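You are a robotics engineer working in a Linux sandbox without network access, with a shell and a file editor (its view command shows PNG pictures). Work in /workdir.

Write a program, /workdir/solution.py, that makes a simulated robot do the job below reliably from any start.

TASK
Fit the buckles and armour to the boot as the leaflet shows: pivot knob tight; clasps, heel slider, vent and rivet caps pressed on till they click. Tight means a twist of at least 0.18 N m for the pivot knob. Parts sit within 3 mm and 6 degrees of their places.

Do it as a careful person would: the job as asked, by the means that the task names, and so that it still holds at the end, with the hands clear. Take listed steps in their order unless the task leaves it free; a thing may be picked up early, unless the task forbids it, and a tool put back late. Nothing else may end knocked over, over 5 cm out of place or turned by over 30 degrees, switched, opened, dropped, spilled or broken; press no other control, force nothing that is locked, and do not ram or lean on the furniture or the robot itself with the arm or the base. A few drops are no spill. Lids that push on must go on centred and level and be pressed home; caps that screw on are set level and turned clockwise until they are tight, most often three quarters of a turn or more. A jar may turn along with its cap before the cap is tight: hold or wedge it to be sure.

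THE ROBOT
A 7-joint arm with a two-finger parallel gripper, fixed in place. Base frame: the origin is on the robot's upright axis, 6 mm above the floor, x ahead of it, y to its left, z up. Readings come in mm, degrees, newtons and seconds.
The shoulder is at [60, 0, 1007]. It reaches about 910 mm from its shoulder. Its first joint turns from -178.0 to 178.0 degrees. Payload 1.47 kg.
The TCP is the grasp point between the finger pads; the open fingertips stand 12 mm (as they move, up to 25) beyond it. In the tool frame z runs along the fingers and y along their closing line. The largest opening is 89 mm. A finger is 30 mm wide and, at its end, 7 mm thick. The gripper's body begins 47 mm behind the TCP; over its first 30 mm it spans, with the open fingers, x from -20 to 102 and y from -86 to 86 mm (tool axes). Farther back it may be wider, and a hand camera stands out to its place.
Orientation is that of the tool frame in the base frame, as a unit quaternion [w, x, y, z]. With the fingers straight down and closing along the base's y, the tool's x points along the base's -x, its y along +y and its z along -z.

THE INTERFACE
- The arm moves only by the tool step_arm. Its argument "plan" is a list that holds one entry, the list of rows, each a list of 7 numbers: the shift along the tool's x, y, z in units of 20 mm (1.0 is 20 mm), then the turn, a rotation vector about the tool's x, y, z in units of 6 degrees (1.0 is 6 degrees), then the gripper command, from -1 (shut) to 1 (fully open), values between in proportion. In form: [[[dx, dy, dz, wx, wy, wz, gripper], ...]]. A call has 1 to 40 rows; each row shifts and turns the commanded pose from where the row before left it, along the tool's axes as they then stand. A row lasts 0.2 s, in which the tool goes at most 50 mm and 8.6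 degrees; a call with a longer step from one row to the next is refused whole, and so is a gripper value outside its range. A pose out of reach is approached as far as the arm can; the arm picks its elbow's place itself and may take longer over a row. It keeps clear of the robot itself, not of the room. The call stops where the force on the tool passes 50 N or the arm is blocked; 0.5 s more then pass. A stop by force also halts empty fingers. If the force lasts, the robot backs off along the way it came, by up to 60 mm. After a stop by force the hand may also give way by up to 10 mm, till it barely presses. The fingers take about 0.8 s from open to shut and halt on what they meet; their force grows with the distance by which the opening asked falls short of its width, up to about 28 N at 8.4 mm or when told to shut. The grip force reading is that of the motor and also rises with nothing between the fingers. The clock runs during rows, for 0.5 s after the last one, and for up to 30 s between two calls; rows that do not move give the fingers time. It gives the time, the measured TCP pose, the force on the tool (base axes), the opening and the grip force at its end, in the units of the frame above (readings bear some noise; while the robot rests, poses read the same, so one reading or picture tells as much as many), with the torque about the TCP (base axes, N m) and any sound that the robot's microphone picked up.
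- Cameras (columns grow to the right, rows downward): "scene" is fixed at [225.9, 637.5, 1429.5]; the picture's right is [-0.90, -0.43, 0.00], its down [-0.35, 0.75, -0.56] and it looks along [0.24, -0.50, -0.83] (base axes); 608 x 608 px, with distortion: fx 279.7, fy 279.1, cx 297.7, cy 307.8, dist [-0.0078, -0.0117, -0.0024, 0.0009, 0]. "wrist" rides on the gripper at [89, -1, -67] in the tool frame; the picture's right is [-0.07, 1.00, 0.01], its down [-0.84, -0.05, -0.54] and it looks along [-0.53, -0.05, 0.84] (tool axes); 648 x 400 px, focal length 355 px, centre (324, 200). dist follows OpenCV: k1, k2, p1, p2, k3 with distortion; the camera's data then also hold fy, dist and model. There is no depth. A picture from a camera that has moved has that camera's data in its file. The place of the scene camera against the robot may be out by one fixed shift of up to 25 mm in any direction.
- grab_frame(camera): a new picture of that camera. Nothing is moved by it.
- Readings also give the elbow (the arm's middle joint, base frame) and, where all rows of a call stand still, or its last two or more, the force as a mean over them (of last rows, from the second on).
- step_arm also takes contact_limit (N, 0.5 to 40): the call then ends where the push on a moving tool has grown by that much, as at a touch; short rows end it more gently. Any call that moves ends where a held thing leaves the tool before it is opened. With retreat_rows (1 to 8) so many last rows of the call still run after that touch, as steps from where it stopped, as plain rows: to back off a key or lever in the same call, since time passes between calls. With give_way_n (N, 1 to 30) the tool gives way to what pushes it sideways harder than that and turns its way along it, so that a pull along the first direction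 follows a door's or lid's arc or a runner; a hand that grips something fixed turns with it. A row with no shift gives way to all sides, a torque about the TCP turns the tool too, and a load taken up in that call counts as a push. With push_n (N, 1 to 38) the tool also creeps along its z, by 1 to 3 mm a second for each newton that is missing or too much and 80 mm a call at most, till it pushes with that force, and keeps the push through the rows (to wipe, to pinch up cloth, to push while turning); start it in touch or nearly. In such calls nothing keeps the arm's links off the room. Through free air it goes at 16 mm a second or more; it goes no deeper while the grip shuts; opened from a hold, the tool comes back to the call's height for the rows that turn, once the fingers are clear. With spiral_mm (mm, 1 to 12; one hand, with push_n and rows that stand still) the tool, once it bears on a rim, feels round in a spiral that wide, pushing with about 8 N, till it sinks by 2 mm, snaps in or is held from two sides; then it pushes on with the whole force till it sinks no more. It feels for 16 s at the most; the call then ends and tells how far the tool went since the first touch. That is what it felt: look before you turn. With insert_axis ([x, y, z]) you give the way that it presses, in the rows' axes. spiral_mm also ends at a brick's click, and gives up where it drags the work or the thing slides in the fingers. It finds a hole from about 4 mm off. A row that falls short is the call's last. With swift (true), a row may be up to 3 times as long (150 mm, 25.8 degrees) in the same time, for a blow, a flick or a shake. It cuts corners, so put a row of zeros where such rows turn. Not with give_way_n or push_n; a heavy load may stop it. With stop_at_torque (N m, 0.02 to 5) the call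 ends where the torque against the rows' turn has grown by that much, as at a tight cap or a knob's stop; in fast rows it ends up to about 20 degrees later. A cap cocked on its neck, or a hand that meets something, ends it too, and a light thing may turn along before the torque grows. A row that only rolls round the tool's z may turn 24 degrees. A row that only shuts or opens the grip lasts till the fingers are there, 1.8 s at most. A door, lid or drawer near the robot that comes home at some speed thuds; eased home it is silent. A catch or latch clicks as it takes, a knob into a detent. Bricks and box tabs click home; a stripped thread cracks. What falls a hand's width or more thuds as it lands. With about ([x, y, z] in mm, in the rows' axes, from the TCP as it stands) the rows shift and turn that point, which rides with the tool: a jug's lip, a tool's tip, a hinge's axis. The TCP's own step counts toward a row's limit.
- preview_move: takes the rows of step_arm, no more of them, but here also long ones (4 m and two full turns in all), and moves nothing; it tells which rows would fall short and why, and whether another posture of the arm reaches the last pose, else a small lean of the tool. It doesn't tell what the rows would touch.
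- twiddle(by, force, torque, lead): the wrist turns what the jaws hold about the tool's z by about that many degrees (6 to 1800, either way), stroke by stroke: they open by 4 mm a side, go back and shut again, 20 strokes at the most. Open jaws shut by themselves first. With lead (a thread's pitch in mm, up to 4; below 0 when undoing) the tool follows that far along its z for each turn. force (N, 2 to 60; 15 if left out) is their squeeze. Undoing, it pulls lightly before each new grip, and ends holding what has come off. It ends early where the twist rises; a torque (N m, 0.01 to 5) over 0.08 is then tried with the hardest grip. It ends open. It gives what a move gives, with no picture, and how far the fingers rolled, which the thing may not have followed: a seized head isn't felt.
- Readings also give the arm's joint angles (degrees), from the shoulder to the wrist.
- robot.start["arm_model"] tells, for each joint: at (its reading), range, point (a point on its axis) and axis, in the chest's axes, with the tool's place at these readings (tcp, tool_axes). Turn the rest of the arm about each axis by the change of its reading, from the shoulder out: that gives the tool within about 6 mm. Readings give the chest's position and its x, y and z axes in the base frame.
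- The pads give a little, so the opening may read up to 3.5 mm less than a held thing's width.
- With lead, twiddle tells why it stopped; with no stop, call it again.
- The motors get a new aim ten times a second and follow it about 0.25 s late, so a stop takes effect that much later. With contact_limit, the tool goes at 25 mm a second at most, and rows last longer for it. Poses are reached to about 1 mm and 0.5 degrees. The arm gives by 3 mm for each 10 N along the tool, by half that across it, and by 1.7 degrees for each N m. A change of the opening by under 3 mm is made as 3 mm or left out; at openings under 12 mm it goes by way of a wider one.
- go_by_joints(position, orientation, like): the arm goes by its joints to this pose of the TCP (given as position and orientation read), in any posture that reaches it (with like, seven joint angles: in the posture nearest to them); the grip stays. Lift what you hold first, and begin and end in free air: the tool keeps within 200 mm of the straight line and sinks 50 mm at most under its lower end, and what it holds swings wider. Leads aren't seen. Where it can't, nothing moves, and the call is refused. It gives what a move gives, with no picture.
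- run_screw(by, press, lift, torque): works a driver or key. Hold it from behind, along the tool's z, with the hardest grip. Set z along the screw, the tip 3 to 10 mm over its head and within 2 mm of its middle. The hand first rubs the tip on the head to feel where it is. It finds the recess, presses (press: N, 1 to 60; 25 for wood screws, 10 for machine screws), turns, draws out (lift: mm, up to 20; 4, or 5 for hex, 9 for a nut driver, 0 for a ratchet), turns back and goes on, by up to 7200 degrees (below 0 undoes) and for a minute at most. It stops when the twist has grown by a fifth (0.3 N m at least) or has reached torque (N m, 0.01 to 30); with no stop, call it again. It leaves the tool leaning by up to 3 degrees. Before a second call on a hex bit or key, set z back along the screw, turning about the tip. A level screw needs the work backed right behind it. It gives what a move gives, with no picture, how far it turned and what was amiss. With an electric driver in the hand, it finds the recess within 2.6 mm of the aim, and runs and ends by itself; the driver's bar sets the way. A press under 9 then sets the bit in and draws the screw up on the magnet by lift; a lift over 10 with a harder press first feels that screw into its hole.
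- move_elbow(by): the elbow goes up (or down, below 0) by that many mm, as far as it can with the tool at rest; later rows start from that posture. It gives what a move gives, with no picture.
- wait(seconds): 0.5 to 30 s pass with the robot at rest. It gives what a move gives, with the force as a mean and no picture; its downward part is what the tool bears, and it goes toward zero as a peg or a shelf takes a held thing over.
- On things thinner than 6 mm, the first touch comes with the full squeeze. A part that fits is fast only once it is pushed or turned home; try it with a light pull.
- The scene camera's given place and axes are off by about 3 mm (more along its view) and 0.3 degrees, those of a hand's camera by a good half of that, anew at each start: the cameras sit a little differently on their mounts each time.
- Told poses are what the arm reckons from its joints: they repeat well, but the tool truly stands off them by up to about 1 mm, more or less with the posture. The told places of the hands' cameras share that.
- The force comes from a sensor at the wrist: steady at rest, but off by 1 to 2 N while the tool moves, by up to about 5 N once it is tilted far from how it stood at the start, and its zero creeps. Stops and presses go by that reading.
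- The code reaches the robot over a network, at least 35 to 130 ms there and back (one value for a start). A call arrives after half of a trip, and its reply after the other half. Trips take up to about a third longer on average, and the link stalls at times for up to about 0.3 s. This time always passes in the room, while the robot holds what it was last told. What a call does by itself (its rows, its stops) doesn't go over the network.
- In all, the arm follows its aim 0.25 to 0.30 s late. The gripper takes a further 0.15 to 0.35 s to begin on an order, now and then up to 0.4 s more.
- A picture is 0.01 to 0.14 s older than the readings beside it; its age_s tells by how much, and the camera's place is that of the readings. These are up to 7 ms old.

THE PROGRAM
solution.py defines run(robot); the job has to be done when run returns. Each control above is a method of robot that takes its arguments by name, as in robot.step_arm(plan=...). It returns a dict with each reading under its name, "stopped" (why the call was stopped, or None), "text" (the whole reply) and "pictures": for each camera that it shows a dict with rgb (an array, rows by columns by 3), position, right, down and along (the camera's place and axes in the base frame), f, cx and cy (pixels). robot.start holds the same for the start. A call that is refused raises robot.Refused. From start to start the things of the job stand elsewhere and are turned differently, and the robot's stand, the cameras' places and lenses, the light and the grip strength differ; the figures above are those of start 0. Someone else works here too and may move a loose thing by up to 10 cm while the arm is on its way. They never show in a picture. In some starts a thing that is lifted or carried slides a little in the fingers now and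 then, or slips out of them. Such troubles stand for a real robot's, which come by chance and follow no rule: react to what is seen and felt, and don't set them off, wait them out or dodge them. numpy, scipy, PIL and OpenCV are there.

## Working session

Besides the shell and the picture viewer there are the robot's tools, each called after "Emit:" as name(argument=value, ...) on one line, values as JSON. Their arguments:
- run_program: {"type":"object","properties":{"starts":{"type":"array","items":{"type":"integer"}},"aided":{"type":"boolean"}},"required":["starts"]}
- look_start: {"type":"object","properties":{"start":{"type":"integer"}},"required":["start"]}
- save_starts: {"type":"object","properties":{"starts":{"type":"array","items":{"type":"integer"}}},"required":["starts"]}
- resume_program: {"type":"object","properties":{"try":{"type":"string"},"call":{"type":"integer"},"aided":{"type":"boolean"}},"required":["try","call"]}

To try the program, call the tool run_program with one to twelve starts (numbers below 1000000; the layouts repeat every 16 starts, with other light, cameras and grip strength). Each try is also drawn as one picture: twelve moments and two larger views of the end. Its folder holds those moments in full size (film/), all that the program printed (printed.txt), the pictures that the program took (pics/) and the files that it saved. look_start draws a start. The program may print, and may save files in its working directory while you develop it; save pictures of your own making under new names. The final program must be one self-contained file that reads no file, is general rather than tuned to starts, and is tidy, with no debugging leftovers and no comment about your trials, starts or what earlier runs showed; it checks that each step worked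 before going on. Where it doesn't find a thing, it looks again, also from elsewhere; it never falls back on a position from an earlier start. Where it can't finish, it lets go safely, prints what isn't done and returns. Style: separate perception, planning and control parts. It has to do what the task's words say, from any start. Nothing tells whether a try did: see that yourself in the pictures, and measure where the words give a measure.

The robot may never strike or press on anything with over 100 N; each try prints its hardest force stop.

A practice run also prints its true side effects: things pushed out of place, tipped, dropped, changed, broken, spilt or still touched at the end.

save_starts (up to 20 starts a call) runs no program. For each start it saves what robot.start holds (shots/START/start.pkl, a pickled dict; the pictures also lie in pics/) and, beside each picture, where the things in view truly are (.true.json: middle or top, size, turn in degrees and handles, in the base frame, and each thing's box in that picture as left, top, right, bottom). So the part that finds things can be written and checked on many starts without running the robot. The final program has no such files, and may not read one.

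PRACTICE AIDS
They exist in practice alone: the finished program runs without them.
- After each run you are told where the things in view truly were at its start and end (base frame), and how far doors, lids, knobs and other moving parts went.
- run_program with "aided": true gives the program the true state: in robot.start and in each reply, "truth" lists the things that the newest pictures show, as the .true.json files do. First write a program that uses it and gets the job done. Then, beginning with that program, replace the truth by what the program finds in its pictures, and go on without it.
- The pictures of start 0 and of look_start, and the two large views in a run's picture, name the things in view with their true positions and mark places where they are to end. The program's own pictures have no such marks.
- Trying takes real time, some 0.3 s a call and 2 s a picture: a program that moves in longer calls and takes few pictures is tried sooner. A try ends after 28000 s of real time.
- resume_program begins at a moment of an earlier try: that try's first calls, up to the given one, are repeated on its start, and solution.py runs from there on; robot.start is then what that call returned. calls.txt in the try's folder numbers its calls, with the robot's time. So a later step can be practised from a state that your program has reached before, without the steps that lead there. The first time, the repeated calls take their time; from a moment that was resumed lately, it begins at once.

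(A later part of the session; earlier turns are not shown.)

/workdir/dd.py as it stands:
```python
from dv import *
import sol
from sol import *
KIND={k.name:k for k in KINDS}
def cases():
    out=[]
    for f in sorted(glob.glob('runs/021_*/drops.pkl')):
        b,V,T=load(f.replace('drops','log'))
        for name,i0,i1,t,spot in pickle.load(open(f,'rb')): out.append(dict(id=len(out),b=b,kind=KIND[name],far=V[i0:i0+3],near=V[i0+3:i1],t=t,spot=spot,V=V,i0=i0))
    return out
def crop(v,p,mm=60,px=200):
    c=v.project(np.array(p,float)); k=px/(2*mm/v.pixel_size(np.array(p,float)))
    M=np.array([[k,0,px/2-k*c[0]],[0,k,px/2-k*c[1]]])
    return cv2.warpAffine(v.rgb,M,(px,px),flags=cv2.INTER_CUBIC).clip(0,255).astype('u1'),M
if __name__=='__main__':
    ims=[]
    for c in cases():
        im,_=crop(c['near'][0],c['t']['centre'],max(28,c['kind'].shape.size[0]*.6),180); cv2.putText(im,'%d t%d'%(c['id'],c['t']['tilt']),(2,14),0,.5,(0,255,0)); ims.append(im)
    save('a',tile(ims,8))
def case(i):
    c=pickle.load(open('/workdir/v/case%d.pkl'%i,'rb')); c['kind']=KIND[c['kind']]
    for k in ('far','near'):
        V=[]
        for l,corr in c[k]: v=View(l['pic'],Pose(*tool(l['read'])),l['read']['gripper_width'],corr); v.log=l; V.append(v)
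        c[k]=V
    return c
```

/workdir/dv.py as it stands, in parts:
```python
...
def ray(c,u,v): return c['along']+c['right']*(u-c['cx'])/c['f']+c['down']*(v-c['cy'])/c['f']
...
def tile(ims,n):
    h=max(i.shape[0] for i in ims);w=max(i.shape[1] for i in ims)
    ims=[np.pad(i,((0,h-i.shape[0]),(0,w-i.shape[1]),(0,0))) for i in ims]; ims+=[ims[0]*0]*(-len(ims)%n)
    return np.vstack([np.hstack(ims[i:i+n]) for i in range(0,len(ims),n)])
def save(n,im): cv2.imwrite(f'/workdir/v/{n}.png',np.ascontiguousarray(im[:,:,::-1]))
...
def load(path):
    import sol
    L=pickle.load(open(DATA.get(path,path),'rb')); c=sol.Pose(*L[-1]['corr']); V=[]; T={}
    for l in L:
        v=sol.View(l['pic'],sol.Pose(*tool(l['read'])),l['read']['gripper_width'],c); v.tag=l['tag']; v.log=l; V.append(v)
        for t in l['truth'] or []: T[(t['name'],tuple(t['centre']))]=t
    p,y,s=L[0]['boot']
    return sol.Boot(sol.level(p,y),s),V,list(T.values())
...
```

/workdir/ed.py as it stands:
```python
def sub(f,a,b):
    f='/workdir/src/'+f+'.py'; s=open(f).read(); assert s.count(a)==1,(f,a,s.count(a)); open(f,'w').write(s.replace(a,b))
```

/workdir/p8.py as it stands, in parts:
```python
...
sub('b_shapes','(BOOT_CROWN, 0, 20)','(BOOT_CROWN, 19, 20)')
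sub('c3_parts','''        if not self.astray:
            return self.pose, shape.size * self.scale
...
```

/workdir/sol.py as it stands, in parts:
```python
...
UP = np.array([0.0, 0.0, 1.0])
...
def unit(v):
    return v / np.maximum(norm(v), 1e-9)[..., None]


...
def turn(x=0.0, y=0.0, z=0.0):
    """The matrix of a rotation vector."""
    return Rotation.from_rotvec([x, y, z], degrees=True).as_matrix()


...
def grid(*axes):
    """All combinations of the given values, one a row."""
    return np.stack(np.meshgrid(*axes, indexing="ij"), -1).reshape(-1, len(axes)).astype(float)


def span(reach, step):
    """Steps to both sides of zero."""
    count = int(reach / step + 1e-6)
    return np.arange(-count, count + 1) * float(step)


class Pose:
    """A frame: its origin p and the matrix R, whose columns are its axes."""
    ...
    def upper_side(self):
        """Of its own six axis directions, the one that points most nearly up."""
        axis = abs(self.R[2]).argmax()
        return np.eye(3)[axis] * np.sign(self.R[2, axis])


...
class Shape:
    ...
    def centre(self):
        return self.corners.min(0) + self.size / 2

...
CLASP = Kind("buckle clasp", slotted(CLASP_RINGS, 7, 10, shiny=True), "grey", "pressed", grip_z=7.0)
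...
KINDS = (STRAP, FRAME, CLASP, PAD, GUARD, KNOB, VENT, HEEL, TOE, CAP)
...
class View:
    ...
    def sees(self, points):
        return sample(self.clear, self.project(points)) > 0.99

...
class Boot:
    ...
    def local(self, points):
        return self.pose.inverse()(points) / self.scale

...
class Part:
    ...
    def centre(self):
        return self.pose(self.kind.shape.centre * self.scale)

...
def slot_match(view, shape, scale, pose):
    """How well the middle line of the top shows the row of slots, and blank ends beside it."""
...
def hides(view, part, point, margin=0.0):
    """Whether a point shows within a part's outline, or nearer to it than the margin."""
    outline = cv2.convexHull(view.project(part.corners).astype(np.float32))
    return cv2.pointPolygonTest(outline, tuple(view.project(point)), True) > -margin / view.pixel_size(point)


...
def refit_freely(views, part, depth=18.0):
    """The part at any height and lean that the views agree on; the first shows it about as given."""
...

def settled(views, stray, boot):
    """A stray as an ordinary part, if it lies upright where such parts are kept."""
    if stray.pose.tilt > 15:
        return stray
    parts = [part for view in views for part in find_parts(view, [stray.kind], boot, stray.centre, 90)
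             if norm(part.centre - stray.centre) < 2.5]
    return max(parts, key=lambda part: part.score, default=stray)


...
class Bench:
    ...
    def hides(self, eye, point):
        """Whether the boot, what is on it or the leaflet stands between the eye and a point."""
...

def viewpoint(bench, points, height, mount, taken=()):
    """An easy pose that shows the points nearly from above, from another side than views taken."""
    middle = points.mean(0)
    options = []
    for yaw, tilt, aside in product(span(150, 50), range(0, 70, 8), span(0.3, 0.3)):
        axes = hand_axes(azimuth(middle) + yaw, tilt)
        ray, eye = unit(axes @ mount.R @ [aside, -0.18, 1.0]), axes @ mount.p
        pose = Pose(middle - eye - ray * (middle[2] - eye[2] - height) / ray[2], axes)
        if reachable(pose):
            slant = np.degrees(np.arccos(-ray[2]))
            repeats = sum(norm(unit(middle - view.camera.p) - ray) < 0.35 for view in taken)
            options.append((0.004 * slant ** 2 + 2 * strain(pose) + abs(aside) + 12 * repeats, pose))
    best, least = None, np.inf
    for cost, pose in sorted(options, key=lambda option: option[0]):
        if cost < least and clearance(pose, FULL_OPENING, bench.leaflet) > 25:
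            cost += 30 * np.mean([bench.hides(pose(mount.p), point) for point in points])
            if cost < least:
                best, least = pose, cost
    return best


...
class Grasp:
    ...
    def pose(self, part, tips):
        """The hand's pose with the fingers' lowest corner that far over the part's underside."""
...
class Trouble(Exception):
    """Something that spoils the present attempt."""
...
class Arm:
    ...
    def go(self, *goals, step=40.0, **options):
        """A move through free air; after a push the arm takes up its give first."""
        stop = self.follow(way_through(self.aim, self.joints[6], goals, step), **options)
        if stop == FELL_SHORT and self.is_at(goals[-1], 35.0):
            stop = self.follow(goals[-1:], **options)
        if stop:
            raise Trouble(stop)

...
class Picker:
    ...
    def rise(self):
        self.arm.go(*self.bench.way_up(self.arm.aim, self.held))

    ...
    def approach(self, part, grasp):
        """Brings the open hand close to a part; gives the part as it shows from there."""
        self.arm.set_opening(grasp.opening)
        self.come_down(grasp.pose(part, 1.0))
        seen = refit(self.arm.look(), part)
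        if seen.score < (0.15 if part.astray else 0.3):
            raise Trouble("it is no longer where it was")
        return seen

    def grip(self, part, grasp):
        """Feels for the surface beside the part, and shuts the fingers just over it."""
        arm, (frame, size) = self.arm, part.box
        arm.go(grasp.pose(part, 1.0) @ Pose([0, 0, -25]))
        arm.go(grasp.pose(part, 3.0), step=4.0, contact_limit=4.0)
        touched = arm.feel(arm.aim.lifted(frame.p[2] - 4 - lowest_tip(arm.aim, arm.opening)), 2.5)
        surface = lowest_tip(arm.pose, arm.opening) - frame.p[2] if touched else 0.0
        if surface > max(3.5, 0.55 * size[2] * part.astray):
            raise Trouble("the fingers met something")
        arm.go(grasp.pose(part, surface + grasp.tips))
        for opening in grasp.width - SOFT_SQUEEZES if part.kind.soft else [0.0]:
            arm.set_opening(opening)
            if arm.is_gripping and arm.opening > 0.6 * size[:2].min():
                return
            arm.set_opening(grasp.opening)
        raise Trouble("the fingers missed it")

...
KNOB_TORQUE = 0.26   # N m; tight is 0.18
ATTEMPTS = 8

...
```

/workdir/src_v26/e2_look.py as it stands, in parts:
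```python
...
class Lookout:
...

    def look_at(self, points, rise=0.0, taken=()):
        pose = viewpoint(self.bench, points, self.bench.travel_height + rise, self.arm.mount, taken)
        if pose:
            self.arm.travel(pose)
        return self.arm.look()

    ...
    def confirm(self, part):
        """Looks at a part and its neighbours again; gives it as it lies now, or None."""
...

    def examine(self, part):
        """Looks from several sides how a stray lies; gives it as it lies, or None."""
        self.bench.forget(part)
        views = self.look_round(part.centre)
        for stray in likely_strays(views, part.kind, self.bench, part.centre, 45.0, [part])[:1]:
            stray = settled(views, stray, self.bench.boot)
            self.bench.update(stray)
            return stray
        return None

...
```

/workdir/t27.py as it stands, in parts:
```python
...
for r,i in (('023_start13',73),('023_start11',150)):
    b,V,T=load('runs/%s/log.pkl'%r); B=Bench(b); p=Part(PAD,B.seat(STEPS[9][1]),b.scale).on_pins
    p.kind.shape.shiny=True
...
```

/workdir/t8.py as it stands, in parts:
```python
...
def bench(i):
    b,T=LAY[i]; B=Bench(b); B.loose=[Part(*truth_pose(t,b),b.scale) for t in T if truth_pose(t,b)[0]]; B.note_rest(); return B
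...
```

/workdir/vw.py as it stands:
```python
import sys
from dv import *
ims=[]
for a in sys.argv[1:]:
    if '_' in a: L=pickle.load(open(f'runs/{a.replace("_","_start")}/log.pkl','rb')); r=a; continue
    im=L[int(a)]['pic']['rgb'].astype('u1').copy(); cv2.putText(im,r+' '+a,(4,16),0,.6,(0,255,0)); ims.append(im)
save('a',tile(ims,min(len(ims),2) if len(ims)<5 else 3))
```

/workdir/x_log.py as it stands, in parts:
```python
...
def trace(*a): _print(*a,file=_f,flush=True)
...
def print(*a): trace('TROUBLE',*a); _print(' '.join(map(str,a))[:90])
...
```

Emit:
run_program(starts=[19,20,18,24,43,22], aided=true)

```text
start 19: the program ran to its end; ended at 1202 s after 584 calls; force stops 0; side effects: none; picture: runs/028_start19/film.png
truly, at the start (base frame, mm): ratchet strap middle [76.0, 552.0, 763.0], turned -34.0 degrees; buckle frame middle [112.0, 637.0, 753.0], turned -87.0 degrees; ratchet strap middle [116.0, 525.0, 763.0], turned -34.0 degrees; buckle frame middle [224.0, 619.0, 753.0], turned -46.0 degrees; ratchet strap middle [155.0, 499.0, 763.0], turned -34.0 degrees; buckle frame middle [267.0, 553.0, 753.0], turned -40.0 degrees; ankle pad middle [576.0, 94.0, 752.0], turned -71.0 degrees; ankle guard middle [674.0, 123.0, 752.0], turned 7.0 degrees; toe slider middle [765.0, 44.0, 753.0], turned -40.0 degrees; buckle clasp middle [268.0, 422.0, 756.0], turned -36.0 degrees; buckle clasp middle [360.0, 397.0, 756.0], turned -56.0 degrees; buckle clasp middle [320.0, 254.0, 756.0], turned -26.0 degrees; pivot knob middle [679.0, 26.0, 755.0], turned -37.0 degrees; heel slider middle [696.0, 222.0, 755.0], turned -46.0 degrees; air vent middle [835.0, 201.0, 754.0], turned -28.0 degrees; rivet cap middle [663.0, -55.0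, 754.0], turned -75.0 degrees
truly, at the end (base frame, mm): ratchet strap middle [420.0, 416.0, 870.0], turned -44.0 degrees; buckle frame middle [455.0, 451.0, 878.0], turned -44.0 degrees; ratchet strap middle [457.0, 380.0, 870.0], turned -45.0 degrees; buckle frame middle [418.0, 488.0, 878.0], turned -45.0 degrees; ratchet strap middle [383.0, 452.0, 870.0], turned -44.0 degrees; buckle frame middle [492.0, 416.0, 878.0], turned -45.0 degrees; ankle guard middle [540.0, 329.0, 880.0], turned -45.0 degrees; toe slider middle [501.0, 174.0, 873.0], turned -44.0 degrees; buckle clasp middle [418.0, 488.0, 885.0], turned -45.0 degrees; buckle clasp middle [492.0, 415.0, 885.0], turned -45.0 degrees; buckle clasp middle [455.0, 452.0, 885.0], turned -45.0 degrees; heel slider middle [617.0, 295.0, 874.0], turned -45.0 degrees; air vent middle [549.0, 234.0, 874.0], turned -44.0 degrees; rivet cap middle [487.0, 161.0, 884.0], turned -59.0 degrees; rivet cap middle [514.0, 189.0, 884.0], turned -47.0 degrees
buckle clasp: it is no longer where it was
All parts are fitted.

start 20: the program ran to its end; ended at 1228 s after 604 calls; force stops 0; side effects: none; picture: runs/028_start20/film.png
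truly, at the start (base frame, mm): ratchet strap middle [419.0, 332.0, 762.0], turned -107.0 degrees; buckle frame middle [728.0, -284.0, 752.0], turned -71.0 degrees; ratchet strap middle [404.0, 281.0, 762.0], turned -107.0 degrees; buckle frame middle [531.0, 329.0, 752.0], turned -81.0 degrees; ratchet strap middle [389.0, 230.0, 762.0], turned -107.0 degrees; buckle frame middle [541.0, 265.0, 752.0], turned -53.0 degrees; ankle pad middle [484.0, -312.0, 751.0], turned -110.0 degrees; ankle guard middle [560.0, -364.0, 751.0], turned -87.0 degrees; toe slider middle [508.0, -512.0, 752.0], turned -89.0 degrees; buckle clasp middle [451.0, 391.0, 755.0], turned -64.0 degrees; buckle clasp middle [517.0, -17.0, 755.0], turned -46.0 degrees; buckle clasp middle [454.0, -405.0, 755.0], turned 160.0 degrees; pivot knob middle [489.0, -89.0, 754.0], turned -117.0 degrees; heel slider middle [390.0, 144.0, 754.0], turned -57.0 degrees; air vent middle [728.0, -382.0, 753.0], turned -42.0 degrees; rivet cap middle [513.0, -550.0, 753.0], turned -49.0 degrees
truly, at the end (base frame, mm): ratchet strap middle [566.0, 86.0, 870.0], turned -87.0 degrees; buckle frame middle [619.0, 36.0, 878.0], turned -87.0 degrees; ratchet strap middle [572.0, -19.0, 870.0], turned -87.0 degrees; buckle frame middle [622.0, -16.0, 878.0], turned -87.0 degrees; ratchet strap middle [569.0, 33.0, 870.0], turned -87.0 degrees; buckle frame middle [617.0, 88.0, 878.0], turned -87.0 degrees; ankle pad middle [601.0, -129.0, 872.0], turned -127.0 degrees; ankle guard middle [600.0, -114.0, 880.0], turned -87.0 degrees; toe slider middle [465.0, -202.0, 873.0], turned -87.0 degrees; buckle clasp middle [620.0, 36.0, 886.0], turned -87.0 degrees; buckle clasp middle [623.0, -16.0, 886.0],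 turned 93.0 degrees; buckle clasp middle [617.0, 88.0, 886.0], turned -87.0 degrees; pivot knob middle [601.0, -128.0, 892.0], turned 172.0 degrees; heel slider middle [634.0, -192.0, 875.0], turned -87.0 degrees; air vent middle [541.0, -191.0, 874.0], turned -87.0 degrees; rivet cap middle [445.0, -203.0, 885.0], turned -28.0 degrees
buckle frame: it slipped out of the fingers
All parts are fitted.

start 18: the program ran to its end; ended at 1021 s after 556 calls; force stops 0; side effects: none; picture: runs/028_start18/film.png
truly, at the start (base frame, mm): ratchet strap middle [166.0, 543.0, 749.0], turned -59.0 degrees; buckle frame middle [678.0, 135.0, 740.0], turned -81.0 degrees; ratchet strap middle [190.0, 503.0, 749.0], turned -59.0 degrees; buckle frame middle [237.0, 613.0, 740.0], turned -30.0 degrees; ratchet strap middle [214.0, 463.0, 749.0], turned -59.0 degrees; buckle frame middle [280.0, 568.0, 740.0], turned -68.0 degrees; ankle pad middle [560.0, 60.0, 739.0], turned -37.0 degrees; ankle guard middle [665.0, 4.0, 739.0], turned 20.0 degrees; toe slider middle [745.0, -62.0, 740.0], turned -35.0 degrees; buckle clasp middle [385.0, 342.0, 742.0], turned -45.0 degrees; buckle clasp middle [313.0, 380.0, 742.0], turned -67.0 degrees; buckle clasp middle [442.0, 311.0, 742.0], turned -61.0 degrees; pivot knob middle [558.0, -62.0, 741.0], turned -36.0 degrees; heel slider middle [372.0, 666.0, 741.0], turned -40.0 degrees; air vent middle [621.0, 87.0, 741.0], turned -1.0 degrees; rivet cap middle [611.0, -111.0, 740.0], turned -13.0 degrees
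truly, at the end (base frame, mm): ratchet strap middle [437.0, 393.0, 853.0], turned -50.0 degrees; buckle frame middle [474.0, 424.0, 861.0], turned -50.0 degrees; ratchet strap middle [404.0, 431.0, 853.0], turned -50.0 degrees; buckle frame middle [506.0, 386.0, 861.0], turned -51.0 degrees; ratchet strap middle [468.0, 355.0, 853.0], turned -50.0 degrees; buckle frame middle [441.0, 463.0, 861.0], turned -50.0 degrees; ankle pad middle [560.0, 60.0, 739.0], turned -37.0 degrees; ankle guard middle [665.0, 4.0, 739.0], turned 20.0 degrees; toe slider middle [745.0, -62.0, 740.0], turned -35.0 degrees; buckle clasp middle [474.0, 424.0, 868.0], turned 130.0 degrees; buckle clasp middle [441.0, 463.0, 868.0], turned -50.0 degrees; buckle clasp middle [261.0, 342.0, 758.0], turned 144.0 degrees; pivot knob middle [558.0, -62.0, 741.0], turned -36.0 degrees; heel slider middle [372.0, 666.0, 741.0], turned -40.0 degrees; air vent middle [621.0, 87.0, 741.0], turned -1.0 degrees; rivet cap middle [611.0, -111.0, 740.0], turned -13.0 degrees
buckle clasp: it is no longer where it was
buckle clasp: it is no longer where it was
buckle clasp: it is no longer where it was
buckle clasp: stopped in row 7: the force on the tool changed by as much as was asked; the
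buckle clasp: stopped in row 6: the force on the tool changed by as much as was asked; the
buckle clasp: stopped in row 6: the force on the tool changed by as much as was asked; the
buckle clasp: stopped in row 7: the force on the tool changed by as much as was asked; the
buckle clasp: stopped in row 6: the force on the tool changed by as much as was asked; the
buckle clasp: it is no longer where it was
Stopped, as the buckle clasp would not go on. Not fitted: buckle clasp, ankle pad, ankle g

start 24: the program ran to its end; ended at 1089 s after 526 calls; force stops 0; side effects: none; picture: runs/028_start24/film.png
truly, at the start (base frame, mm): ratchet strap middle [42.0, 596.0, 751.0], turned -46.0 degrees; buckle frame middle [145.0, 701.0, 742.0], turned -28.0 degrees; ratchet strap middle [76.0, 561.0, 751.0], turned -46.0 degrees; buckle frame middle [543.0, -44.0, 742.0], turned 163.0 degrees; ratchet strap middle [109.0, 526.0, 751.0], turned -46.0 degrees; buckle frame middle [202.0, 611.0, 742.0], turned -37.0 degrees; ankle pad middle [492.0, 46.0, 741.0], turned -35.0 degrees; ankle guard middle [578.0, 78.0, 741.0], turned -54.0 degrees; toe slider middle [637.0, 5.0, 742.0], turned -99.0 degrees; buckle clasp middle [302.0, 356.0, 745.0], turned -18.0 degrees; buckle clasp middle [212.0, 325.0, 745.0], turned -51.0 degrees; buckle clasp middle [392.0, 261.0, 745.0], turned -104.0 degrees; pivot knob middle [753.0, 125.0, 744.0], turned -16.0 degrees; heel slider middle [655.0, 166.0, 744.0], turned -70.0 degrees; air vent middle [167.0, 471.0, 743.0], turned 167.0 degrees; rivet cap middle [533.0, -118.0, 742.0], turned -7.0 degrees
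truly, at the end (base frame, mm): ratchet strap middle [330.0, 436.0, 871.0], turned -49.0 degrees; buckle frame middle [447.0, 386.0, 879.0], turned -49.0 degrees; ratchet strap middle [405.0, 350.0, 871.0], turned -49.0 degrees; buckle frame middle [371.0, 472.0, 879.0], turned 131.0 degrees; ratchet strap middle [368.0, 393.0, 871.0], turned -49.0 degrees; buckle frame middle [409.0, 429.0, 879.0], turned -49.0 degrees; ankle guard middle [493.0, 288.0, 882.0], turned -49.0 degrees; toe slider middle [435.0, 121.0, 874.0], turned -49.0 degrees; buckle clasp middle [372.0, 473.0, 888.0], turned -49.0 degrees; buckle clasp middle [447.0, 387.0, 888.0], turned 131.0 degrees; buckle clasp middle [409.0, 430.0, 888.0], turned 131.0 degrees; heel slider middle [574.0, 244.0, 876.0], turned -49.0 degrees; air vent middle [494.0, 182.0, 875.0], turned 131.0 degrees; rivet cap middle [419.0, 107.0, 886.0], turned 21.0 degrees; rivet cap middle [452.0, 135.0, 886.0], turned 26.0 degrees
buckle clasp: it is no longer where it was
All parts are fitted.

start 43: the program ran to its end; ended at 1176 s after 556 calls; force stops 0; side effects: none; picture: runs/028_start43/film.png
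truly, at the start (base frame, mm): ratchet strap middle [108.0, 518.0, 760.0], turned -37.0 degrees; buckle frame middle [206.0, 626.0, 751.0], turned -41.0 degrees; ratchet strap middle [150.0, 487.0, 760.0], turned -37.0 degrees; buckle frame middle [259.0, 592.0, 751.0], turned -64.0 degrees; ratchet strap middle [191.0, 456.0, 760.0], turned -37.0 degrees; buckle frame middle [292.0, 524.0, 751.0], turned -44.0 degrees; ankle pad middle [553.0, -21.0, 750.0], turned -27.0 degrees; ankle guard middle [635.0, 32.0, 750.0], turned -56.0 degrees; toe slider middle [702.0, -118.0, 751.0], turned -57.0 degrees; buckle clasp middle [236.0, 368.0, 754.0], turned -54.0 degrees; buckle clasp middle [333.0, 375.0, 754.0], turned -73.0 degrees; buckle clasp middle [423.0, 156.0, 754.0], turned -65.0 degrees; pivot knob middle [661.0, -48.0, 753.0], turned -61.0 degrees; heel slider middle [736.0, 163.0, 753.0], turned -79.0 degrees; air vent middle [639.0, 122.0, 752.0], turned -57.0 degrees; rivet cap middle [616.0, -96.0, 752.0], turned -63.0 degrees
truly, at the end (base frame, mm): ratchet strap middle [439.0, 368.0, 881.0], turned -50.0 degrees; buckle frame middle [518.0, 360.0, 890.0], turned -50.0 degrees; ratchet strap middle [476.0, 324.0, 881.0], turned -50.0 degrees; buckle frame middle [444.0, 448.0, 890.0], turned -50.0 degrees; ratchet strap middle [401.0, 412.0, 881.0], turned -50.0 degrees; buckle frame middle [481.0, 404.0, 890.0], turned -50.0 degrees; ankle pad middle [574.0, 248.0, 882.0], turned -35.0 degrees; ankle guard middle [563.0, 260.0, 892.0], turned -50.0 degrees; toe slider middle [503.0, 93.0, 884.0], turned -50.0 degrees; buckle clasp middle [444.0, 448.0, 898.0], turned 130.0 degrees; buckle clasp middle [481.0, 404.0, 898.0], turned 130.0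 degrees; buckle clasp middle [518.0, 360.0, 898.0], turned 130.0 degrees; pivot knob middle [573.0, 248.0, 904.0], turned -81.0 degrees; heel slider middle [644.0, 214.0, 886.0], turned -50.0 degrees; air vent middle [562.0, 154.0, 885.0], turned -50.0 degrees; rivet cap middle [519.0, 107.0, 896.0], turned -21.0 degrees
pivot knob: it is no longer where it was
All parts are fitted.

start 22: the program ran to its end; ended at 1066 s after 541 calls; force stops 0; side effects: none; picture: runs/028_start22/film.png
truly, at the start (base frame, mm): ratchet strap middle [26.0, 592.0, 759.0], turned -21.0 degrees; buckle frame middle [80.0, 702.0, 750.0], turned -19.0 degrees; ratchet strap middle [72.0, 575.0, 759.0], turned -21.0 degrees; buckle frame middle [164.0, 686.0, 750.0], turned -59.0 degrees; ratchet strap middle [119.0, 557.0, 759.0], turned -21.0 degrees; buckle frame middle [205.0, 626.0, 750.0], turned -60.0 degrees; ankle pad middle [539.0, 77.0, 748.0], turned -60.0 degrees; ankle guard middle [645.0, 177.0, 749.0], turned -71.0 degrees; toe slider middle [682.0, 102.0, 750.0], turned -62.0 degrees; buckle clasp middle [336.0, 377.0, 752.0], turned -3.0 degrees; buckle clasp middle [303.0, 267.0, 752.0], turned 5.0 degrees; buckle clasp middle [412.0, 269.0, 752.0], turned -60.0 degrees; pivot knob middle [591.0, 120.0, 751.0], turned -57.0 degrees; heel slider middle [566.0, 204.0, 751.0], turned -3.0 degrees; air vent middle [723.0, 394.0, 750.0], turned -10.0 degrees; rivet cap middle [610.0, 19.0, 750.0], turned -29.0 degrees
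truly, at the end (base frame, mm): ratchet strap middle [359.0, 471.0, 869.0], turned -40.0 degrees; buckle frame middle [432.0, 477.0, 877.0], turned -40.0 degrees; ratchet strap middle [399.0, 437.0, 869.0], turned -40.0 degrees; buckle frame middle [350.0, 544.0, 877.0], turned 140.0 degrees; ratchet strap middle [317.0, 505.0, 869.0], turned -40.0 degrees; buckle frame middle [391.0, 510.0, 877.0], turned 140.0 degrees; ankle pad middle [501.0, 383.0, 871.0], turned -84.0 degrees; ankle guard middle [488.0, 392.0, 879.0], turned -40.0 degrees; toe slider middle [461.0, 231.0, 872.0], turned -40.0 degrees; buckle clasp middle [391.0, 510.0, 885.0], turned -39.0 degrees; buckle clasp middle [432.0, 476.0, 885.0], turned -40.0 degrees; buckle clasp middle [351.0, 544.0, 885.0], turned -40.0 degrees; pivot knob middle [500.0, 383.0, 891.0], turned -72.0 degrees; heel slider middle [570.0, 364.0, 874.0], turned -40.0 degrees; air vent middle [505.0, 295.0, 873.0], turned -40.0 degrees; rivet cap middle [473.0, 246.0, 884.0], turned 5.0 degrees
All parts are fitted.
```

```bash
cd /workdir && awk '/===== buckle clasp/{n++} n==3' runs/028_start18/trace.txt | grep -E "^[^#]|stopped|heard|pic" | sed -E 's/ +/ /g' | cut -c1-230 | head -90
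```

```text
===== buckle clasp
#280 pic 58
#282 pic 59
#284 pic 60
#287 pic 61
#289 pic 62
#291 pic 63
#293 pic 64
#295 pic 65
#297 pic 66
#299 pic 67
#301 pic 68
#303 pic 69
#306 pic 70
#309 pic 71
#312 pic 72
#315 pic 73
#318 pic 74
#320 pic 75
#322 pic 76
#325 pic 77
#327 pic 78
#329 pic 79
#331 pic 80
#333 pic 81
strays hunt [ 0. 0. 63.] [clasp 0.44 t44 [-105, -48, 140] A] 9s
#335 pic 82
#337 pic 83
#339 pic 84
strays examine [-105. -48. 140.] 3s
#342 pic 85
#344 pic 86
#346 pic 87
strays hunt [ 40. -70. 60.] [clasp 0.52 t177 [-157, -210, 9] A T d2.7 t90] [clasp 0.48 t92 [-144, 12, 151] A] [clasp 0.48 t85 [-131, 12, 159] A] 7s
#349 pic 88
#352 pic 89
#354 pic 90
strays examine [-157. -210. 9.] [clasp 0.50 t172 [-157, -210, 7] A T d4.0 t90] 3s
settled [clasp 0.50 t172 [-157, -210, 7] A T d4.0 t90]
#357 pic 91
#360 pic 92
#362 pic 93
strays examine [-157. -210. 7.] [clasp 0.48 t172 [-157, -211, 7] A T d3.8 t90] 3s
settled [clasp 0.48 t172 [-157, -211, 7] A T d3.8 t90]
move fetch [clasp 0.48 t172 [-157, -211, 7] A T d3.8 t90] y180+0 t-30 l0 a14 w15 c29 0s
#367 pic 94
near 0.57 [ 0.47 -1.32 0.18] [clasp 0.57 t172 [-156, -211, 7] A T d3.7 t90]
#370 feel/follow 8 {'contact_limit': 2.5} [313.9, 259.2, 763.8] F [0.4, 0.1, 0.1] w 31.8 0.0 [37, 8, -2, 148, 58, 36, 42] stopped in row 3: touch
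grip -0.71 27.6 tips 3.7
low 81 0s
#377 feel/follow 7 {'contact_limit': 3.0} [306.6, 296.0, 772.9] F [-0.1, -0.1, -0.3] w 15.2 27.9 [55, 33, 26, 130, -72, 85, 165] stopped in row 2: touch
#382 pic 95
#385 pic 96
#388 pic 97
strays examine [-148. -185. 30.] [clasp 0.52 t94 [-150, -183, 26] A T d2.6 t90] 2s
settled [clasp 0.52 t94 [-150, -183, 26] A T d2.6 t90]
move fetch [clasp 0.52 t94 [-150, -183, 26] A T d2.6 t90] y270+0 t-30 l0 a0 w15 c16 0s
#393 pic 98
near 0.06 [ 2.91 -1.96 -0.26] [clasp 0.06 t94 [-146, -182, 25] A T d4.2 t90]
TROUBLE buckle clasp: it is no longer where it was
#397 pic 99
#400 pic 100
#403 pic 101
strays examine [-150. -183. 26.] [clasp 0.50 t91 [-149, -181, 25] A T d4.0 t90] 2s
settled [clasp 0.50 t91 [-149, -181, 25] A T d4.0 t90]
move fetch [clasp 0.50 t91 [-149, -181, 25] A T d4.0 t90] y270+0 t-22 l0 a-4 w15 c22 0s
#408 pic 102
near 0.06 [-2.1 0.52 0. ] [clasp 0.06 t92 [-151, -183, 25] A T d3.3 t90]
TROUBLE buckle clasp: it is no longer where it was
#412 pic 103
#415 pic 104
#418 pic 105
strays examine [-149. -181. 25.] [clasp 0.50 t86 [-152, -185, 25] A T d3.1 t90] 2s
settled [clasp 0.50 t86 [-152, -185, 25] A T d3.1 t90]
move fetch [clasp 0.50 t86 [-152, -185, 25] A T d3.1 t90] y90+0 t58 l0 a-4 w15 c30 0s
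#423 pic 106
near 0.21 [-0.6 -0.66 0.03] [clasp 0.21 t86 [-152, -186, 25] A T d3.2 t90]
#426 feel/follow 8 {'contact_limit': 2.5} [311.5, 292.4, 760.7] F [-0.2, -0.1, 0.1] w 31.8 0.2 [96, 27, -21, 136, -59, 57, 155] stopped in row 4: touch
grip -0.71 27.4 tips 2.8
low 74 0s
#432 feel/follow 14 {'contact_limit': 3.0} [324.1, 291.9, 765.7] F [0.0, -0.2, 0.3] w 15.2 27.9 [60, 18, -24, 133, 44, 52, 32] stopped in row 14: touch
#437 pic 107
#440 pic 108
#443 pic 109
strays examine [-163. -185. 15.] [clasp 0.46 t173 [-162, -182, 6] A T d5.4 t90] 2s
settled [clasp 0.46 t173 [-162, -182, 6] A T d5.4 t90]
move fetch [clasp 0.46 t173 [-162, -182, 6] A T d5.4 t90] y180+0 t58 l0 a-14 w15 c20 0s
#448 pic 110
near 0.5 [ 3.12 -2.39 -0.01] [clasp 0.50 t173 [-158, -181, 6] A T d6.1 t90]
#450 go/follow 7 {'contact_limit': 4.0} [301.4, 307.1, 760.6] F [0.1, -0.3, 0.0] w 31.8 0.1 [92, 28, -14, 132, -57, 61, 155] stopped in row 7: touch
```

```bash
cd /workdir && awk '/===== buckle clasp/{n++} n==1||n==2' runs/028_start18/trace.txt | sed -E 's/ +/ /g' | cut -c1-190 | grep -vE "^(gap|drift|hover)" | head -70; cat > tt.py <<'E'
import sys
from dv import *
b,V,T=load('runs/%s/log.pkl'%sys.argv[1].replace('_','_start')); seen=set()
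for n,v in enumerate(V):
    for t in v.log['truth'] or []:
        k=(tuple(np.round(np.array(t['centre'])/4)),t['tilt']>20)
        if sys.argv[2] in t['name'] and k not in seen: seen.add(k); print(n,v.log['call'],v.tag,b.local(np.array(t['centre'])).round(),round(t['yaw']-b.pose.yaw),t['tilt'])
E
python3 tt.py 028_18 clasp | head -24
```

```text
===== buckle clasp
#187 go/follow 1 [502.5, 380.0, 922.9] F [0.6, -0.1, -0.5] w 31.1 0.0 [47, 25, -8, 92, 4, 65, -1] 
#188 go/follow 6 [303.7, 340.2, 926.0] F [0.6, -0.2, -0.2] w 31.1 0.0 [54, -13, 0, 140, 0, 44, -2] 
#189 pic 45
move fetch [clasp 0.65 t0 [-237, -132, 8] T d2.5 t0] y180+0 t-22 l0 a0 w15 c28 0s
#190 set_opening/follow 1 [304.1, 340.3, 926.0] F [0.8, -0.2, -0.3] w 31.1 0.1 [54, -12, 0, 140, 0, 44, -2] 
#191 go/follow 22 [298.8, 373.4, 926.7] F [0.6, -0.1, -0.3] w 31.1 0.0 [69, -12, -7, 142, -27, 35, -120] 
#192 go/follow 6 [298.5, 373.0, 804.3] F [0.4, -0.3, -0.2] w 31.1 0.1 [65, 6, -8, 145, -49, 16, -99] 
#193 pic 46
near 0.48 [1.99 1. 0. ] [clasp 0.48 t0 [-236, -130, 8] T d3.7 t0]
#194 go/follow 1 [308.3, 376.8, 784.8] F [0.5, -0.2, -0.7] w 31.1 0.1 [64, 11, -9, 143, -53, 13, -94] 
#195 go/follow 6 {'contact_limit': 4.0} [316.3, 380.8, 764.9] F [0.9, -0.1, -0.3] w 31.1 0.1 [65, 16, -11, 140, -58, 11, -90] 
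#196 feel/follow 8 {'contact_limit': 2.5} [316.7, 380.4, 763.5] F [0.8, 0.1, 0.0] w 31.1 0.0 [68, 16, -14, 140, -57, 10, -91] stopped in row 3: touch
#197 go/follow 1 [316.6, 380.5, 764.4] F [0.8, -0.2, -0.3] w 31.1 0.1 [68, 16, -14, 140, -56, 10, -91] 
#198 set_opening/follow 1 [316.3, 380.6, 764.4] F [0.6, -0.2, -0.4] w 15.9 27.7 [68, 16, -14, 141, -58, 9, -90] 
grip -0.01 27.7 tips 3.2
low 74 0s
#199 go/follow 2 [300.2, 373.9, 806.6] F [0.6, -0.2, -0.4] w 15.9 28.5 [66, 6, -9, 145, -48, 16, -99] 
#200 go/follow 6 [255.6, 353.8, 805.6] F [0.7, -0.3, -0.5] w 15.9 28.7 [72, 3, -5, 145, -43, 32, -69] 
#201 go/follow 1 [255.3, 352.8, 805.9] F [0.5, -0.1, -0.6] w 15.9 27.5 [72, 3, -5, 146, -43, 31, -69] 
#202 feel/follow 14 {'contact_limit': 3.0} [271.8, 351.6, 768.6] F [0.7, -0.2, -0.3] w 15.9 28.1 [71, 10, -7, 144, -50, 26, -64] 
#203 feel/follow 8 {'contact_limit': 3.0} [271.4, 352.1, 764.3] F [0.7, -0.4, -0.5] w 15.9 27.6 [70, 12, -7, 144, -51, 25, -64] stopped in row 8: touch
#204 set_opening/follow 1 [271.5, 352.2, 764.3] F [0.8, -0.3, -0.5] w 24.1 0.1 [70, 12, -7, 144, -51, 25, -64] 
#205 go/follow 7 [254.5, 352.9, 926.6] F [0.6, 0.0, -0.6] w 24.1 0.1 [72, -13, -1, 141, -29, 51, -85] 
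#206 go/follow 19 [262.9, 312.4, 925.8] F [0.8, -0.3, -0.4] w 24.1 0.2 [59, -22, -2, 148, -1, 46, -2] 
#207 pic 47
#208 set_opening/follow 1 [262.5, 311.5, 926.0] F [0.7, 0.1, -0.4] w 34.0 0.1 [59, -22, -2, 148, -1, 46, -2] 
#209 go/follow 10 [268.1, 351.5, 926.2] F [0.7, -0.5, -0.5] w 34.0 0.2 [50, -9, 9, 134, 2, 55, 64] 
#210 go/follow 6 [268.8, 350.6, 803.2] F [0.8, -0.1, -0.4] w 34.0 0.1 [49, 6, 10, 141, -2, 33, 67] 
#211 pic 48
near 0.67 [-0.79 -0.26 0. ] [clasp 0.67 t0 [-246, -188, 8] T d2.6 t0]
#212 go/follow 1 [267.5, 350.8, 783.5] F [0.7, 0.1, -0.2] w 34.0 0.1 [49, 8, 10, 142, -3, 30, 68] 
#213 go/follow 6 {'contact_limit': 4.0} [268.2, 351.1, 760.5] F [0.5, 0.1, -0.7] w 34.0 0.1 [53, 12, 6, 142, -3, 26, 68] 
#214 feel/follow 8 {'contact_limit': 2.5} [268.4, 351.1, 759.5] F [0.7, 0.0, -0.1] w 34.0 0.1 [53, 13, 6, 142, -3, 26, 68] stopped in row 4: touch
#215 go/follow 1 [267.0, 351.3, 766.5] F [0.7, -0.3, -0.6] w 34.0 0.1 [53, 11, 6, 142, -2, 26, 67] 
#216 set_opening/follow 1 [267.1, 351.3, 766.6] F [0.5, -0.1, -0.4] w 15.9 28.2 [53, 11, 6, 142, -2, 26, 67] 
grip -0.01 28.2 tips 9.0
#217 go/follow 6 [268.1, 350.6, 931.4] F [0.7, 0.1, -0.9] w 15.9 27.0 [51, -10, 8, 133, 2, 56, 64] 
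#218 go/follow 7 [421.9, 446.6, 933.5] F [0.6, -0.3, -0.4] w 15.9 28.6 [45, 22, 7, 94, -3, 64, 13] 
#219 go/follow 1 [421.8, 446.3, 933.0] F [0.5, -0.1, -0.7] w 15.9 28.1 [45, 22, 7, 94, -3, 64, 12] 
#220 pic 49
#221 go/follow 2 [440.5, 462.0, 923.1] F [0.4, 0.0, -0.7] w 15.9 28.1 [45, 27, 6, 88, -3, 65, 12] 
#222 feel/follow 37 {'contact_limit': 6.0} [440.6, 462.3, 893.5] F [0.5, -0.4, 0.1] w 15.9 28.3 [45, 29, 6, 91, -4, 61, 12] stopped in row 35: touch
#223 set_on/push 3 {'push_n': 38.0, 'spiral_mm': 3} [440.5, 461.3, 891.6] F [1.2, 1.4, -1.1] w 15.9 27.7 [44, 28, 7, 93, -2, 59, 12] the tool went since the first touch: [-0.2, -1.0, -1.6] |
#224 set_opening/follow 1 [440.5, 461.3, 891.6] F [0.5, -0.1, -0.8] w 24.1 0.1 [44, 28, 7, 93, -3, 59, 12] 
===== buckle clasp
#225 go/follow 2 [441.2, 460.4, 936.0] F [1.0, -0.1, -0.7] w 24.1 0.1 [44, 25, 8, 89, -2, 65, 12] 
#226 go/follow 6 [353.0, 286.3, 925.5] F [0.9, -0.6, -0.6] w 24.1 0.0 [39, -19, 6, 149, 5, 34, -5] 
#227 pic 50
move fetch [clasp 0.58 t0 [-160, -99, 8] T d3.0 t0] y0+0 t45 l0 a0 w15 c16 1s
#228 set_opening/follow 1 [352.8, 286.8, 925.6] F [0.8, -0.1, -0.5] w 31.8 0.1 [39, -19, 6, 148, 5, 34, -5] 
#229 go/follow 3 [357.7, 318.1, 927.3] F [0.7, 0.0, -0.5] w 31.8 0.0 [38, -19, 10, 160, 5, 4, 0] 
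#230 go/follow 6 [356.1, 316.6, 793.1] F [0.7, -0.3, -0.4] w 31.8 0.0 [10, 16, 47, 158, 38, -28, -32] 
#231 pic 51
near 0.02 [10. 7.89 0. ] [clasp 0.02 t0 [-160, -85, 8]]
TROUBLE buckle clasp: it is no longer where it was
#232 get_clear/raise_elbow 0 {'by': 300} [357.1, 316.0, 793.2] F [0.6, 0.0, -0.6] w 31.8 0.1 [28, 12, 26, 159, 23, -25, -17] out of reach, approached as far as the arm can: row 1
#233 go/follow 6 [339.3, 299.1, 924.6] F [0.7, -0.2, -0.7] w 31.8 0.2 [95, -35, -52, 155, -62, 29, 47] 
#234 travel/raise_elbow 0 {'by': 300} [338.8, 299.4, 925.1] F [0.5, -0.2, -0.7] w 31.8 0.0 [72, -26, -29, 158, -39, 18, 31] out of reach, approached as far as the arm can: row 1
#235 go/follow 11 [355.5, 314.9, 927.4] F [0.4, 0.0, -0.4] w 31.8 0.0 [63, -10, -8, 139, -33, 46, 89] 
#236 pic 52
move fetch [clasp 0.45 t0 [-91, -65, 8] T d10.7 t0] y0+0 t58 l0 a-14 w15 c9 10s
#237 set_opening/follow 1 [355.5, 314.9, 927.3] F [0.4, 0.2, -0.6] w 31.8 0.1 [63, -10, -8, 139, -33, 46, 89] 
#238 go/follow 9 [393.7, 284.6, 926.3] F [0.5, -0.1, -0.7] w 31.8 0.1 [53, -18, -16, 153, -72, 15, 74] 
#239 come_down/travel 0 [393.4, 284.6, 926.0] F [0.5, 0.2, -0.6] w 31.8 0.0 [19, -19, 18, 156, -54, 6, 61] 
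#240 go/follow 6 [393.4, 285.3, 783.2] F [0.4, 0.1, -0.8] w 31.8 0.2 [1, 12, 38, 146, -132, 23, 136] 
#241 pic 53
near 0.41 [-9.09 -3.28 0. ] [clasp 0.41 t0 [-94, -74, 8] T d2.3 t0]
#242 go/follow 3 [398.9, 290.2, 772.8] F [0.5, 0.0, -0.6] w 31.8 0.1 [2, 18, 42, 153, -152, 50, 160] 
#243 go/follow 7 {'contact_limit': 4.0} [418.4, 298.7, 761.4] F [0.3, 0.3, -0.4] w 31.8 0.1 [3, 24, 40, 149, -154, 52, 157] 
0 1 __init__/_l [-159. -100.   10.] 5 0
0 1 __init__/_l [-238. -132.   10.] -17 0
0 1 __init__/_l [-95. -75.  10.] -11 0
47 207 look_at/_l [-247. -187.   10.] -46 0
49 220 line_up/_l [-218.    2.  187.] 0 1
50 227 look_at/_l [-218.   28.  143.] 0 0
51 231 approach/_l [-147. -170.   10.] 7 0
54 255 look_at/_l [-146. -168.   10.] 9 0
54 255 look_at/_l [-156. -211.   11.] 80 90
57 273 line_up/_l [-164.    2.  188.] 180 1
58 280 look_at/_l [-164.   28.  143.] 180 0
95 382 look_at/_l [-149. -185.   27.] 21 90
107 437 look_at/_l [-161. -183.   11.] 110 90
131 544 look_at/_l [-243. -200.   27.] 194 90
```

```bash
cd /workdir && cat > tc.py <<'E'
import sys
from dd import *
b,V,T=load('runs/%s/log.pkl'%sys.argv[1].replace('_','_start')); ims=[]
for n in map(int,sys.argv[3:]):
    v=V[n]; ts=[t for t in v.log['truth'] or [] if sys.argv[2] in t['name'] and t['centre'][2]<b.table+60]
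    if ts: t=ts[0]
    im,M=crop(v,t['centre'],40,240); cv2.putText(im,'%d t%d'%(n,t['tilt']),(2,14),0,.5,(0,255,0)); ims.append(im)
save('a',tile(ims,4))
E
python3 tc.py 028_18 clasp 88 89 90 94 95 96 97 98 107 108 109 110
```

```text
(no output)
```

View /workdir/v/a.png

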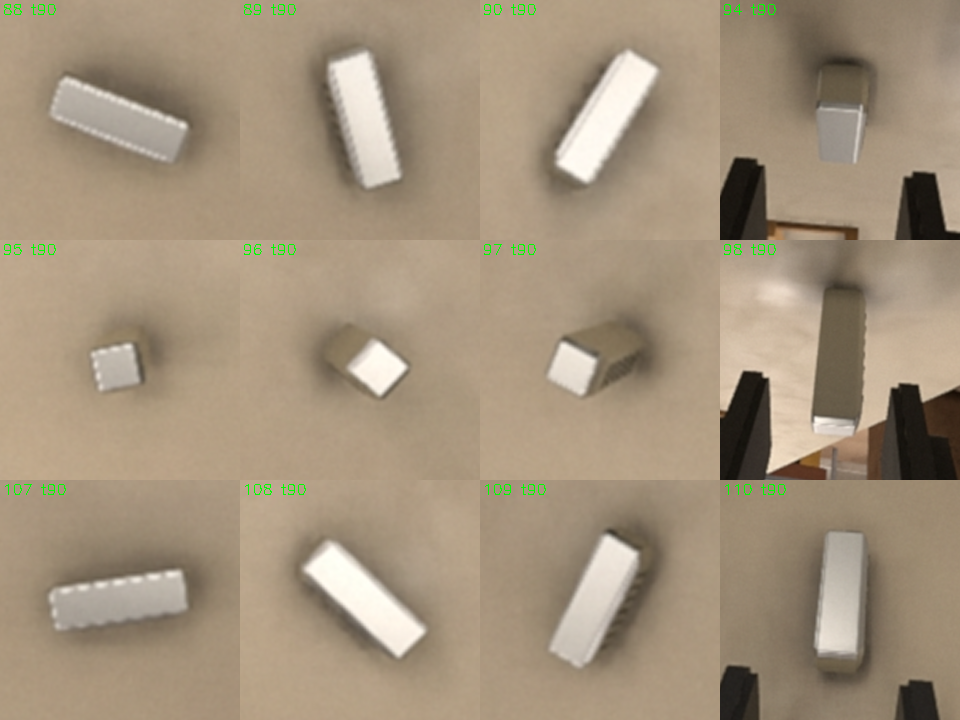

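```bash
cd /workdir && cat > t34.py <<'E'
import sys,re,glob,numpy as np
from sol import KINDS
gz={k.name:k.grip_z for k in KINDS}
for f in sum([sorted(glob.glob(f'runs/{r}_*/trace.txt')) for r in sys.argv[1:]],[]):
    S=[];M=[];mv=False
    for l in open(f):
        if l.startswith('boot'): sc=float(l.split(']')[1].split()[1])
        if l.startswith('====='): k=l[6:].strip()
        if l.startswith('move'): mv=True
        if l.startswith('TROUBLE'): mv=False
        if l.startswith('grip '):
            t=float(l.split()[-1]); (M if mv else S).append(t-(1 if mv else gz[k]*sc)); mv=False
    print(f[5:-10],sc,'direct',np.percentile(S,[0,50,100]).round(1),'moving',M and np.percentile(M,[0,50,100]).round(1))
E
python3 t34.py 026 028; cat xd.py
```

```text
026_start1 0.9528 direct [0.1 0.6 1.1] moving [0.3 0.7 0.9]
026_start2 0.9466 direct [0.2 0.9 1.4] moving [0.7 0.9 1.1]
026_start27 1.083 direct [-0.5  0.5  1.2] moving [0.1 0.3 1.1]
026_start28 1.0291 direct [0.6 1.7 2.6] moving [1.  1.4 2.2]
026_start29 1.0042 direct [0.4 1.  2.5] moving [0.6 0.8 1.1]
026_start3 0.9756 direct [-0.2 -0.   0.3] moving []
026_start4 0.988 direct [-0.4  0.3  2. ] moving [-0.7  0.2  0.7]
028_start18 0.9471 direct [1.5 2.2 2.7] moving [1.8 2.2 3.4]
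028_start19 0.9771 direct [0.5 0.7 1.8] moving [0.4 0.8 1.7]
028_start20 0.9889 direct [0.4 1.1 2.5] moving [0.5 1.  1.2]
028_start22 1.0019 direct [0.2 0.7 0.9] moving [0.2 0.4 1.2]
028_start24 1.076 direct [0.2 0.7 1. ] moving [-0.1  0.4  1.1]
028_start43 1.085 direct [-0.3  0.4  1.8] moving [-1.1  0.4  0.8]
def run(robot):
    arm = Arm(robot)
    bench = Bench(measure_boot(arm, find_boot(arm)))
    lookout = Lookout(arm, bench); picker = Picker(arm, bench, lookout)
    lookout.survey()
    rng=np.random.default_rng(int(abs(bench.boot.pose.p[0])*100)); out=[]
    todo=[p for k in KINDS for p in bench.known(k)]
    for p in todo:
        try:
            picker.rise()
            part=lookout.confirm(p)
            grasp=part and best_grasp(bench, part, fitting_grasps(part), 4.0)
            if not grasp: continue
            picker.take(part,grasp)
            before=[t['centre'] for l in LOG for t in l['truth'] or []]
            places=[pl for k,pl in STEPS if k is p.kind]
            seat=turned_seat(bench,p.kind,bench.seat(places[rng.integers(len(places))]),picker.held.pose,40)
            hover=(seat@picker.held.pose.inverse()).at_height(bench.travel_height+8)
            way=way_through(arm.aim,arm.joints[6],[hover],40)
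            rows,aims=map(list,zip(*arm.steps(way)))
            k=max(0,len(rows)-int(rng.integers(1,6)))
            for r in rows[k:]: r[6]=grip_command(arm.opening+8)
            arm.grip=rows[-1][6]; picker.held=None
            arm.read(robot.step_arm(plan=[rows[:40]]))
            arm.set_opening(FULL_OPENING)
            spot=at_height(aims[min(k+2,len(aims)-1)].p,bench.boot.table+60); views=[]; i0=len(LOG); new={}
            for _ in range(3):
                views.append(lookout.look_at(spot[None],40,views))
                new.update({tuple(t['centre']):t for t in TRUTH['now'] if t['name']==p.kind.name and min(norm(np.array(before)-t['centre']))>3})
            if new:
                t=list(new.values())[-1]; views=[]
                for _ in range(3): views.append(lookout.look_at(np.array([t['centre']]),10,views))
                out.append((p.kind.name,i0,len(LOG),t,spot))
                trace('DROP',p.kind.name,i0,bench.boot.local(spot).round(),bench.boot.local(np.array(t['centre'])).round(),t['tilt'])
            else: trace('DROP',p.kind.name,i0,bench.boot.local(spot).round(),'unseen')
        except Trouble as why:
            trace('TROUBLE',why); picker.held=None; arm.set_opening(FULL_OPENING)
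    pickle.dump(out,open('drops.pkl','wb'))
run=logged(run)
```

```bash
cd /workdir && python3 - <<'E'
from ed import sub
sub('c3_parts','''def settled(views, stray, boot):''','''def rolls(part):
    """The part on each of its four long sides."""
    middle = part.kind.shape.centre * part.scale
    return [replace(part, pose=part.pose @ Pose(middle, turn(x=roll)) @ Pose(-middle)) for roll in range(0, 360, 90)]


def slot_evidence(views, part, bench):
    """How much speaks for slots on the side that is taken for the top; middling if it is unseen."""
    facing = [view for view in views if unit(view.camera.p - part.centre) @ part.pose.R[:, 2] > 0.35
              and view.sees(part.centre) and not bench.hides(view.camera.p, part.centre)]
    return max((slot_match(view, part.kind.shape, part.scale, part.pose @ Pose(shift))
                for view, shift in product(facing, grid(span(4, 1), span(2, 2), [0]))), default=0.55)


def settled(views, stray, boot):''')
sub('d_plan','''def viewpoint(bench, points, height, mount, taken=()):
    """An easy pose that shows the points nearly from above, from another side than views taken."""''',
'''def viewpoint(bench, points, height, mount, taken, side):
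    """An easy pose that shows the points nearly from the given side, and not as views taken did."""''')
sub('d_plan','slant = np.degrees(np.arccos(-ray[2]))','slant = np.degrees(np.arccos(np.clip(-ray @ unit(side), -1, 1)))')
sub('e2_look','''    def look_at(self, points, rise=0.0, taken=()):
        pose = viewpoint(self.bench, points, self.bench.travel_height + rise, self.arm.mount, taken)''',
'''    def look_at(self, points, rise=0.0, taken=(), side=UP):
        pose = viewpoint(self.bench, points, self.bench.travel_height + rise, self.arm.mount, taken, side)''')
sub('e2_look','''    def examine(self, part):''','''    def find_slots(self, views, clasp):
        """Three sides of a clasp are alike, so this looks at its flanks for the fourth."""
        views = views + [self.look_at(clasp.centre[None], side=UP + option.pose.R[:, 2])
                         for option in rolls(clasp) if not option.pose.upper_side[2]]
        options = [refit_freely(views, option, depth=6.0) for option in rolls(clasp)]
        return max(options, key=lambda option: slot_evidence(views, option, self.bench))

    def examine(self, part):''')
sub('e2_look','''            stray = settled(views, stray, self.bench.boot)
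''','''            if stray.kind is CLASP and stray.is_blank:
                stray = self.find_slots(views, stray)
            stray = settled(views, stray, self.bench.boot)
''')
sub('e3_job','''        if seen.score < (0.15 if part.astray else 0.3):
            raise Trouble("it is no longer where it was")
        return seen
''','''        if seen.score > 0.3:
            return seen
        if part.astray:
            return part
        self.rise()
        self.lookout.confirm(part)
        raise Trouble("it is no longer where it was")
''')
sub('e3_job','arm.go(grasp.pose(part, 3.0), step=4.0, contact_limit=4.0)','arm.go(grasp.pose(part, 4.5), step=4.0, contact_limit=4.0)')
sub('e3_job','if surface > max(3.5, 0.55','if surface > max(5.0, 0.55')
sub('e3_job','ATTEMPTS = 8','ATTEMPTS = 12')
E
sed -n '/def confirm/,/def find_slots/p' src/e2_look.py >/dev/null; python3 vw.py 028_18 51 52
```

```text
(no output)
```

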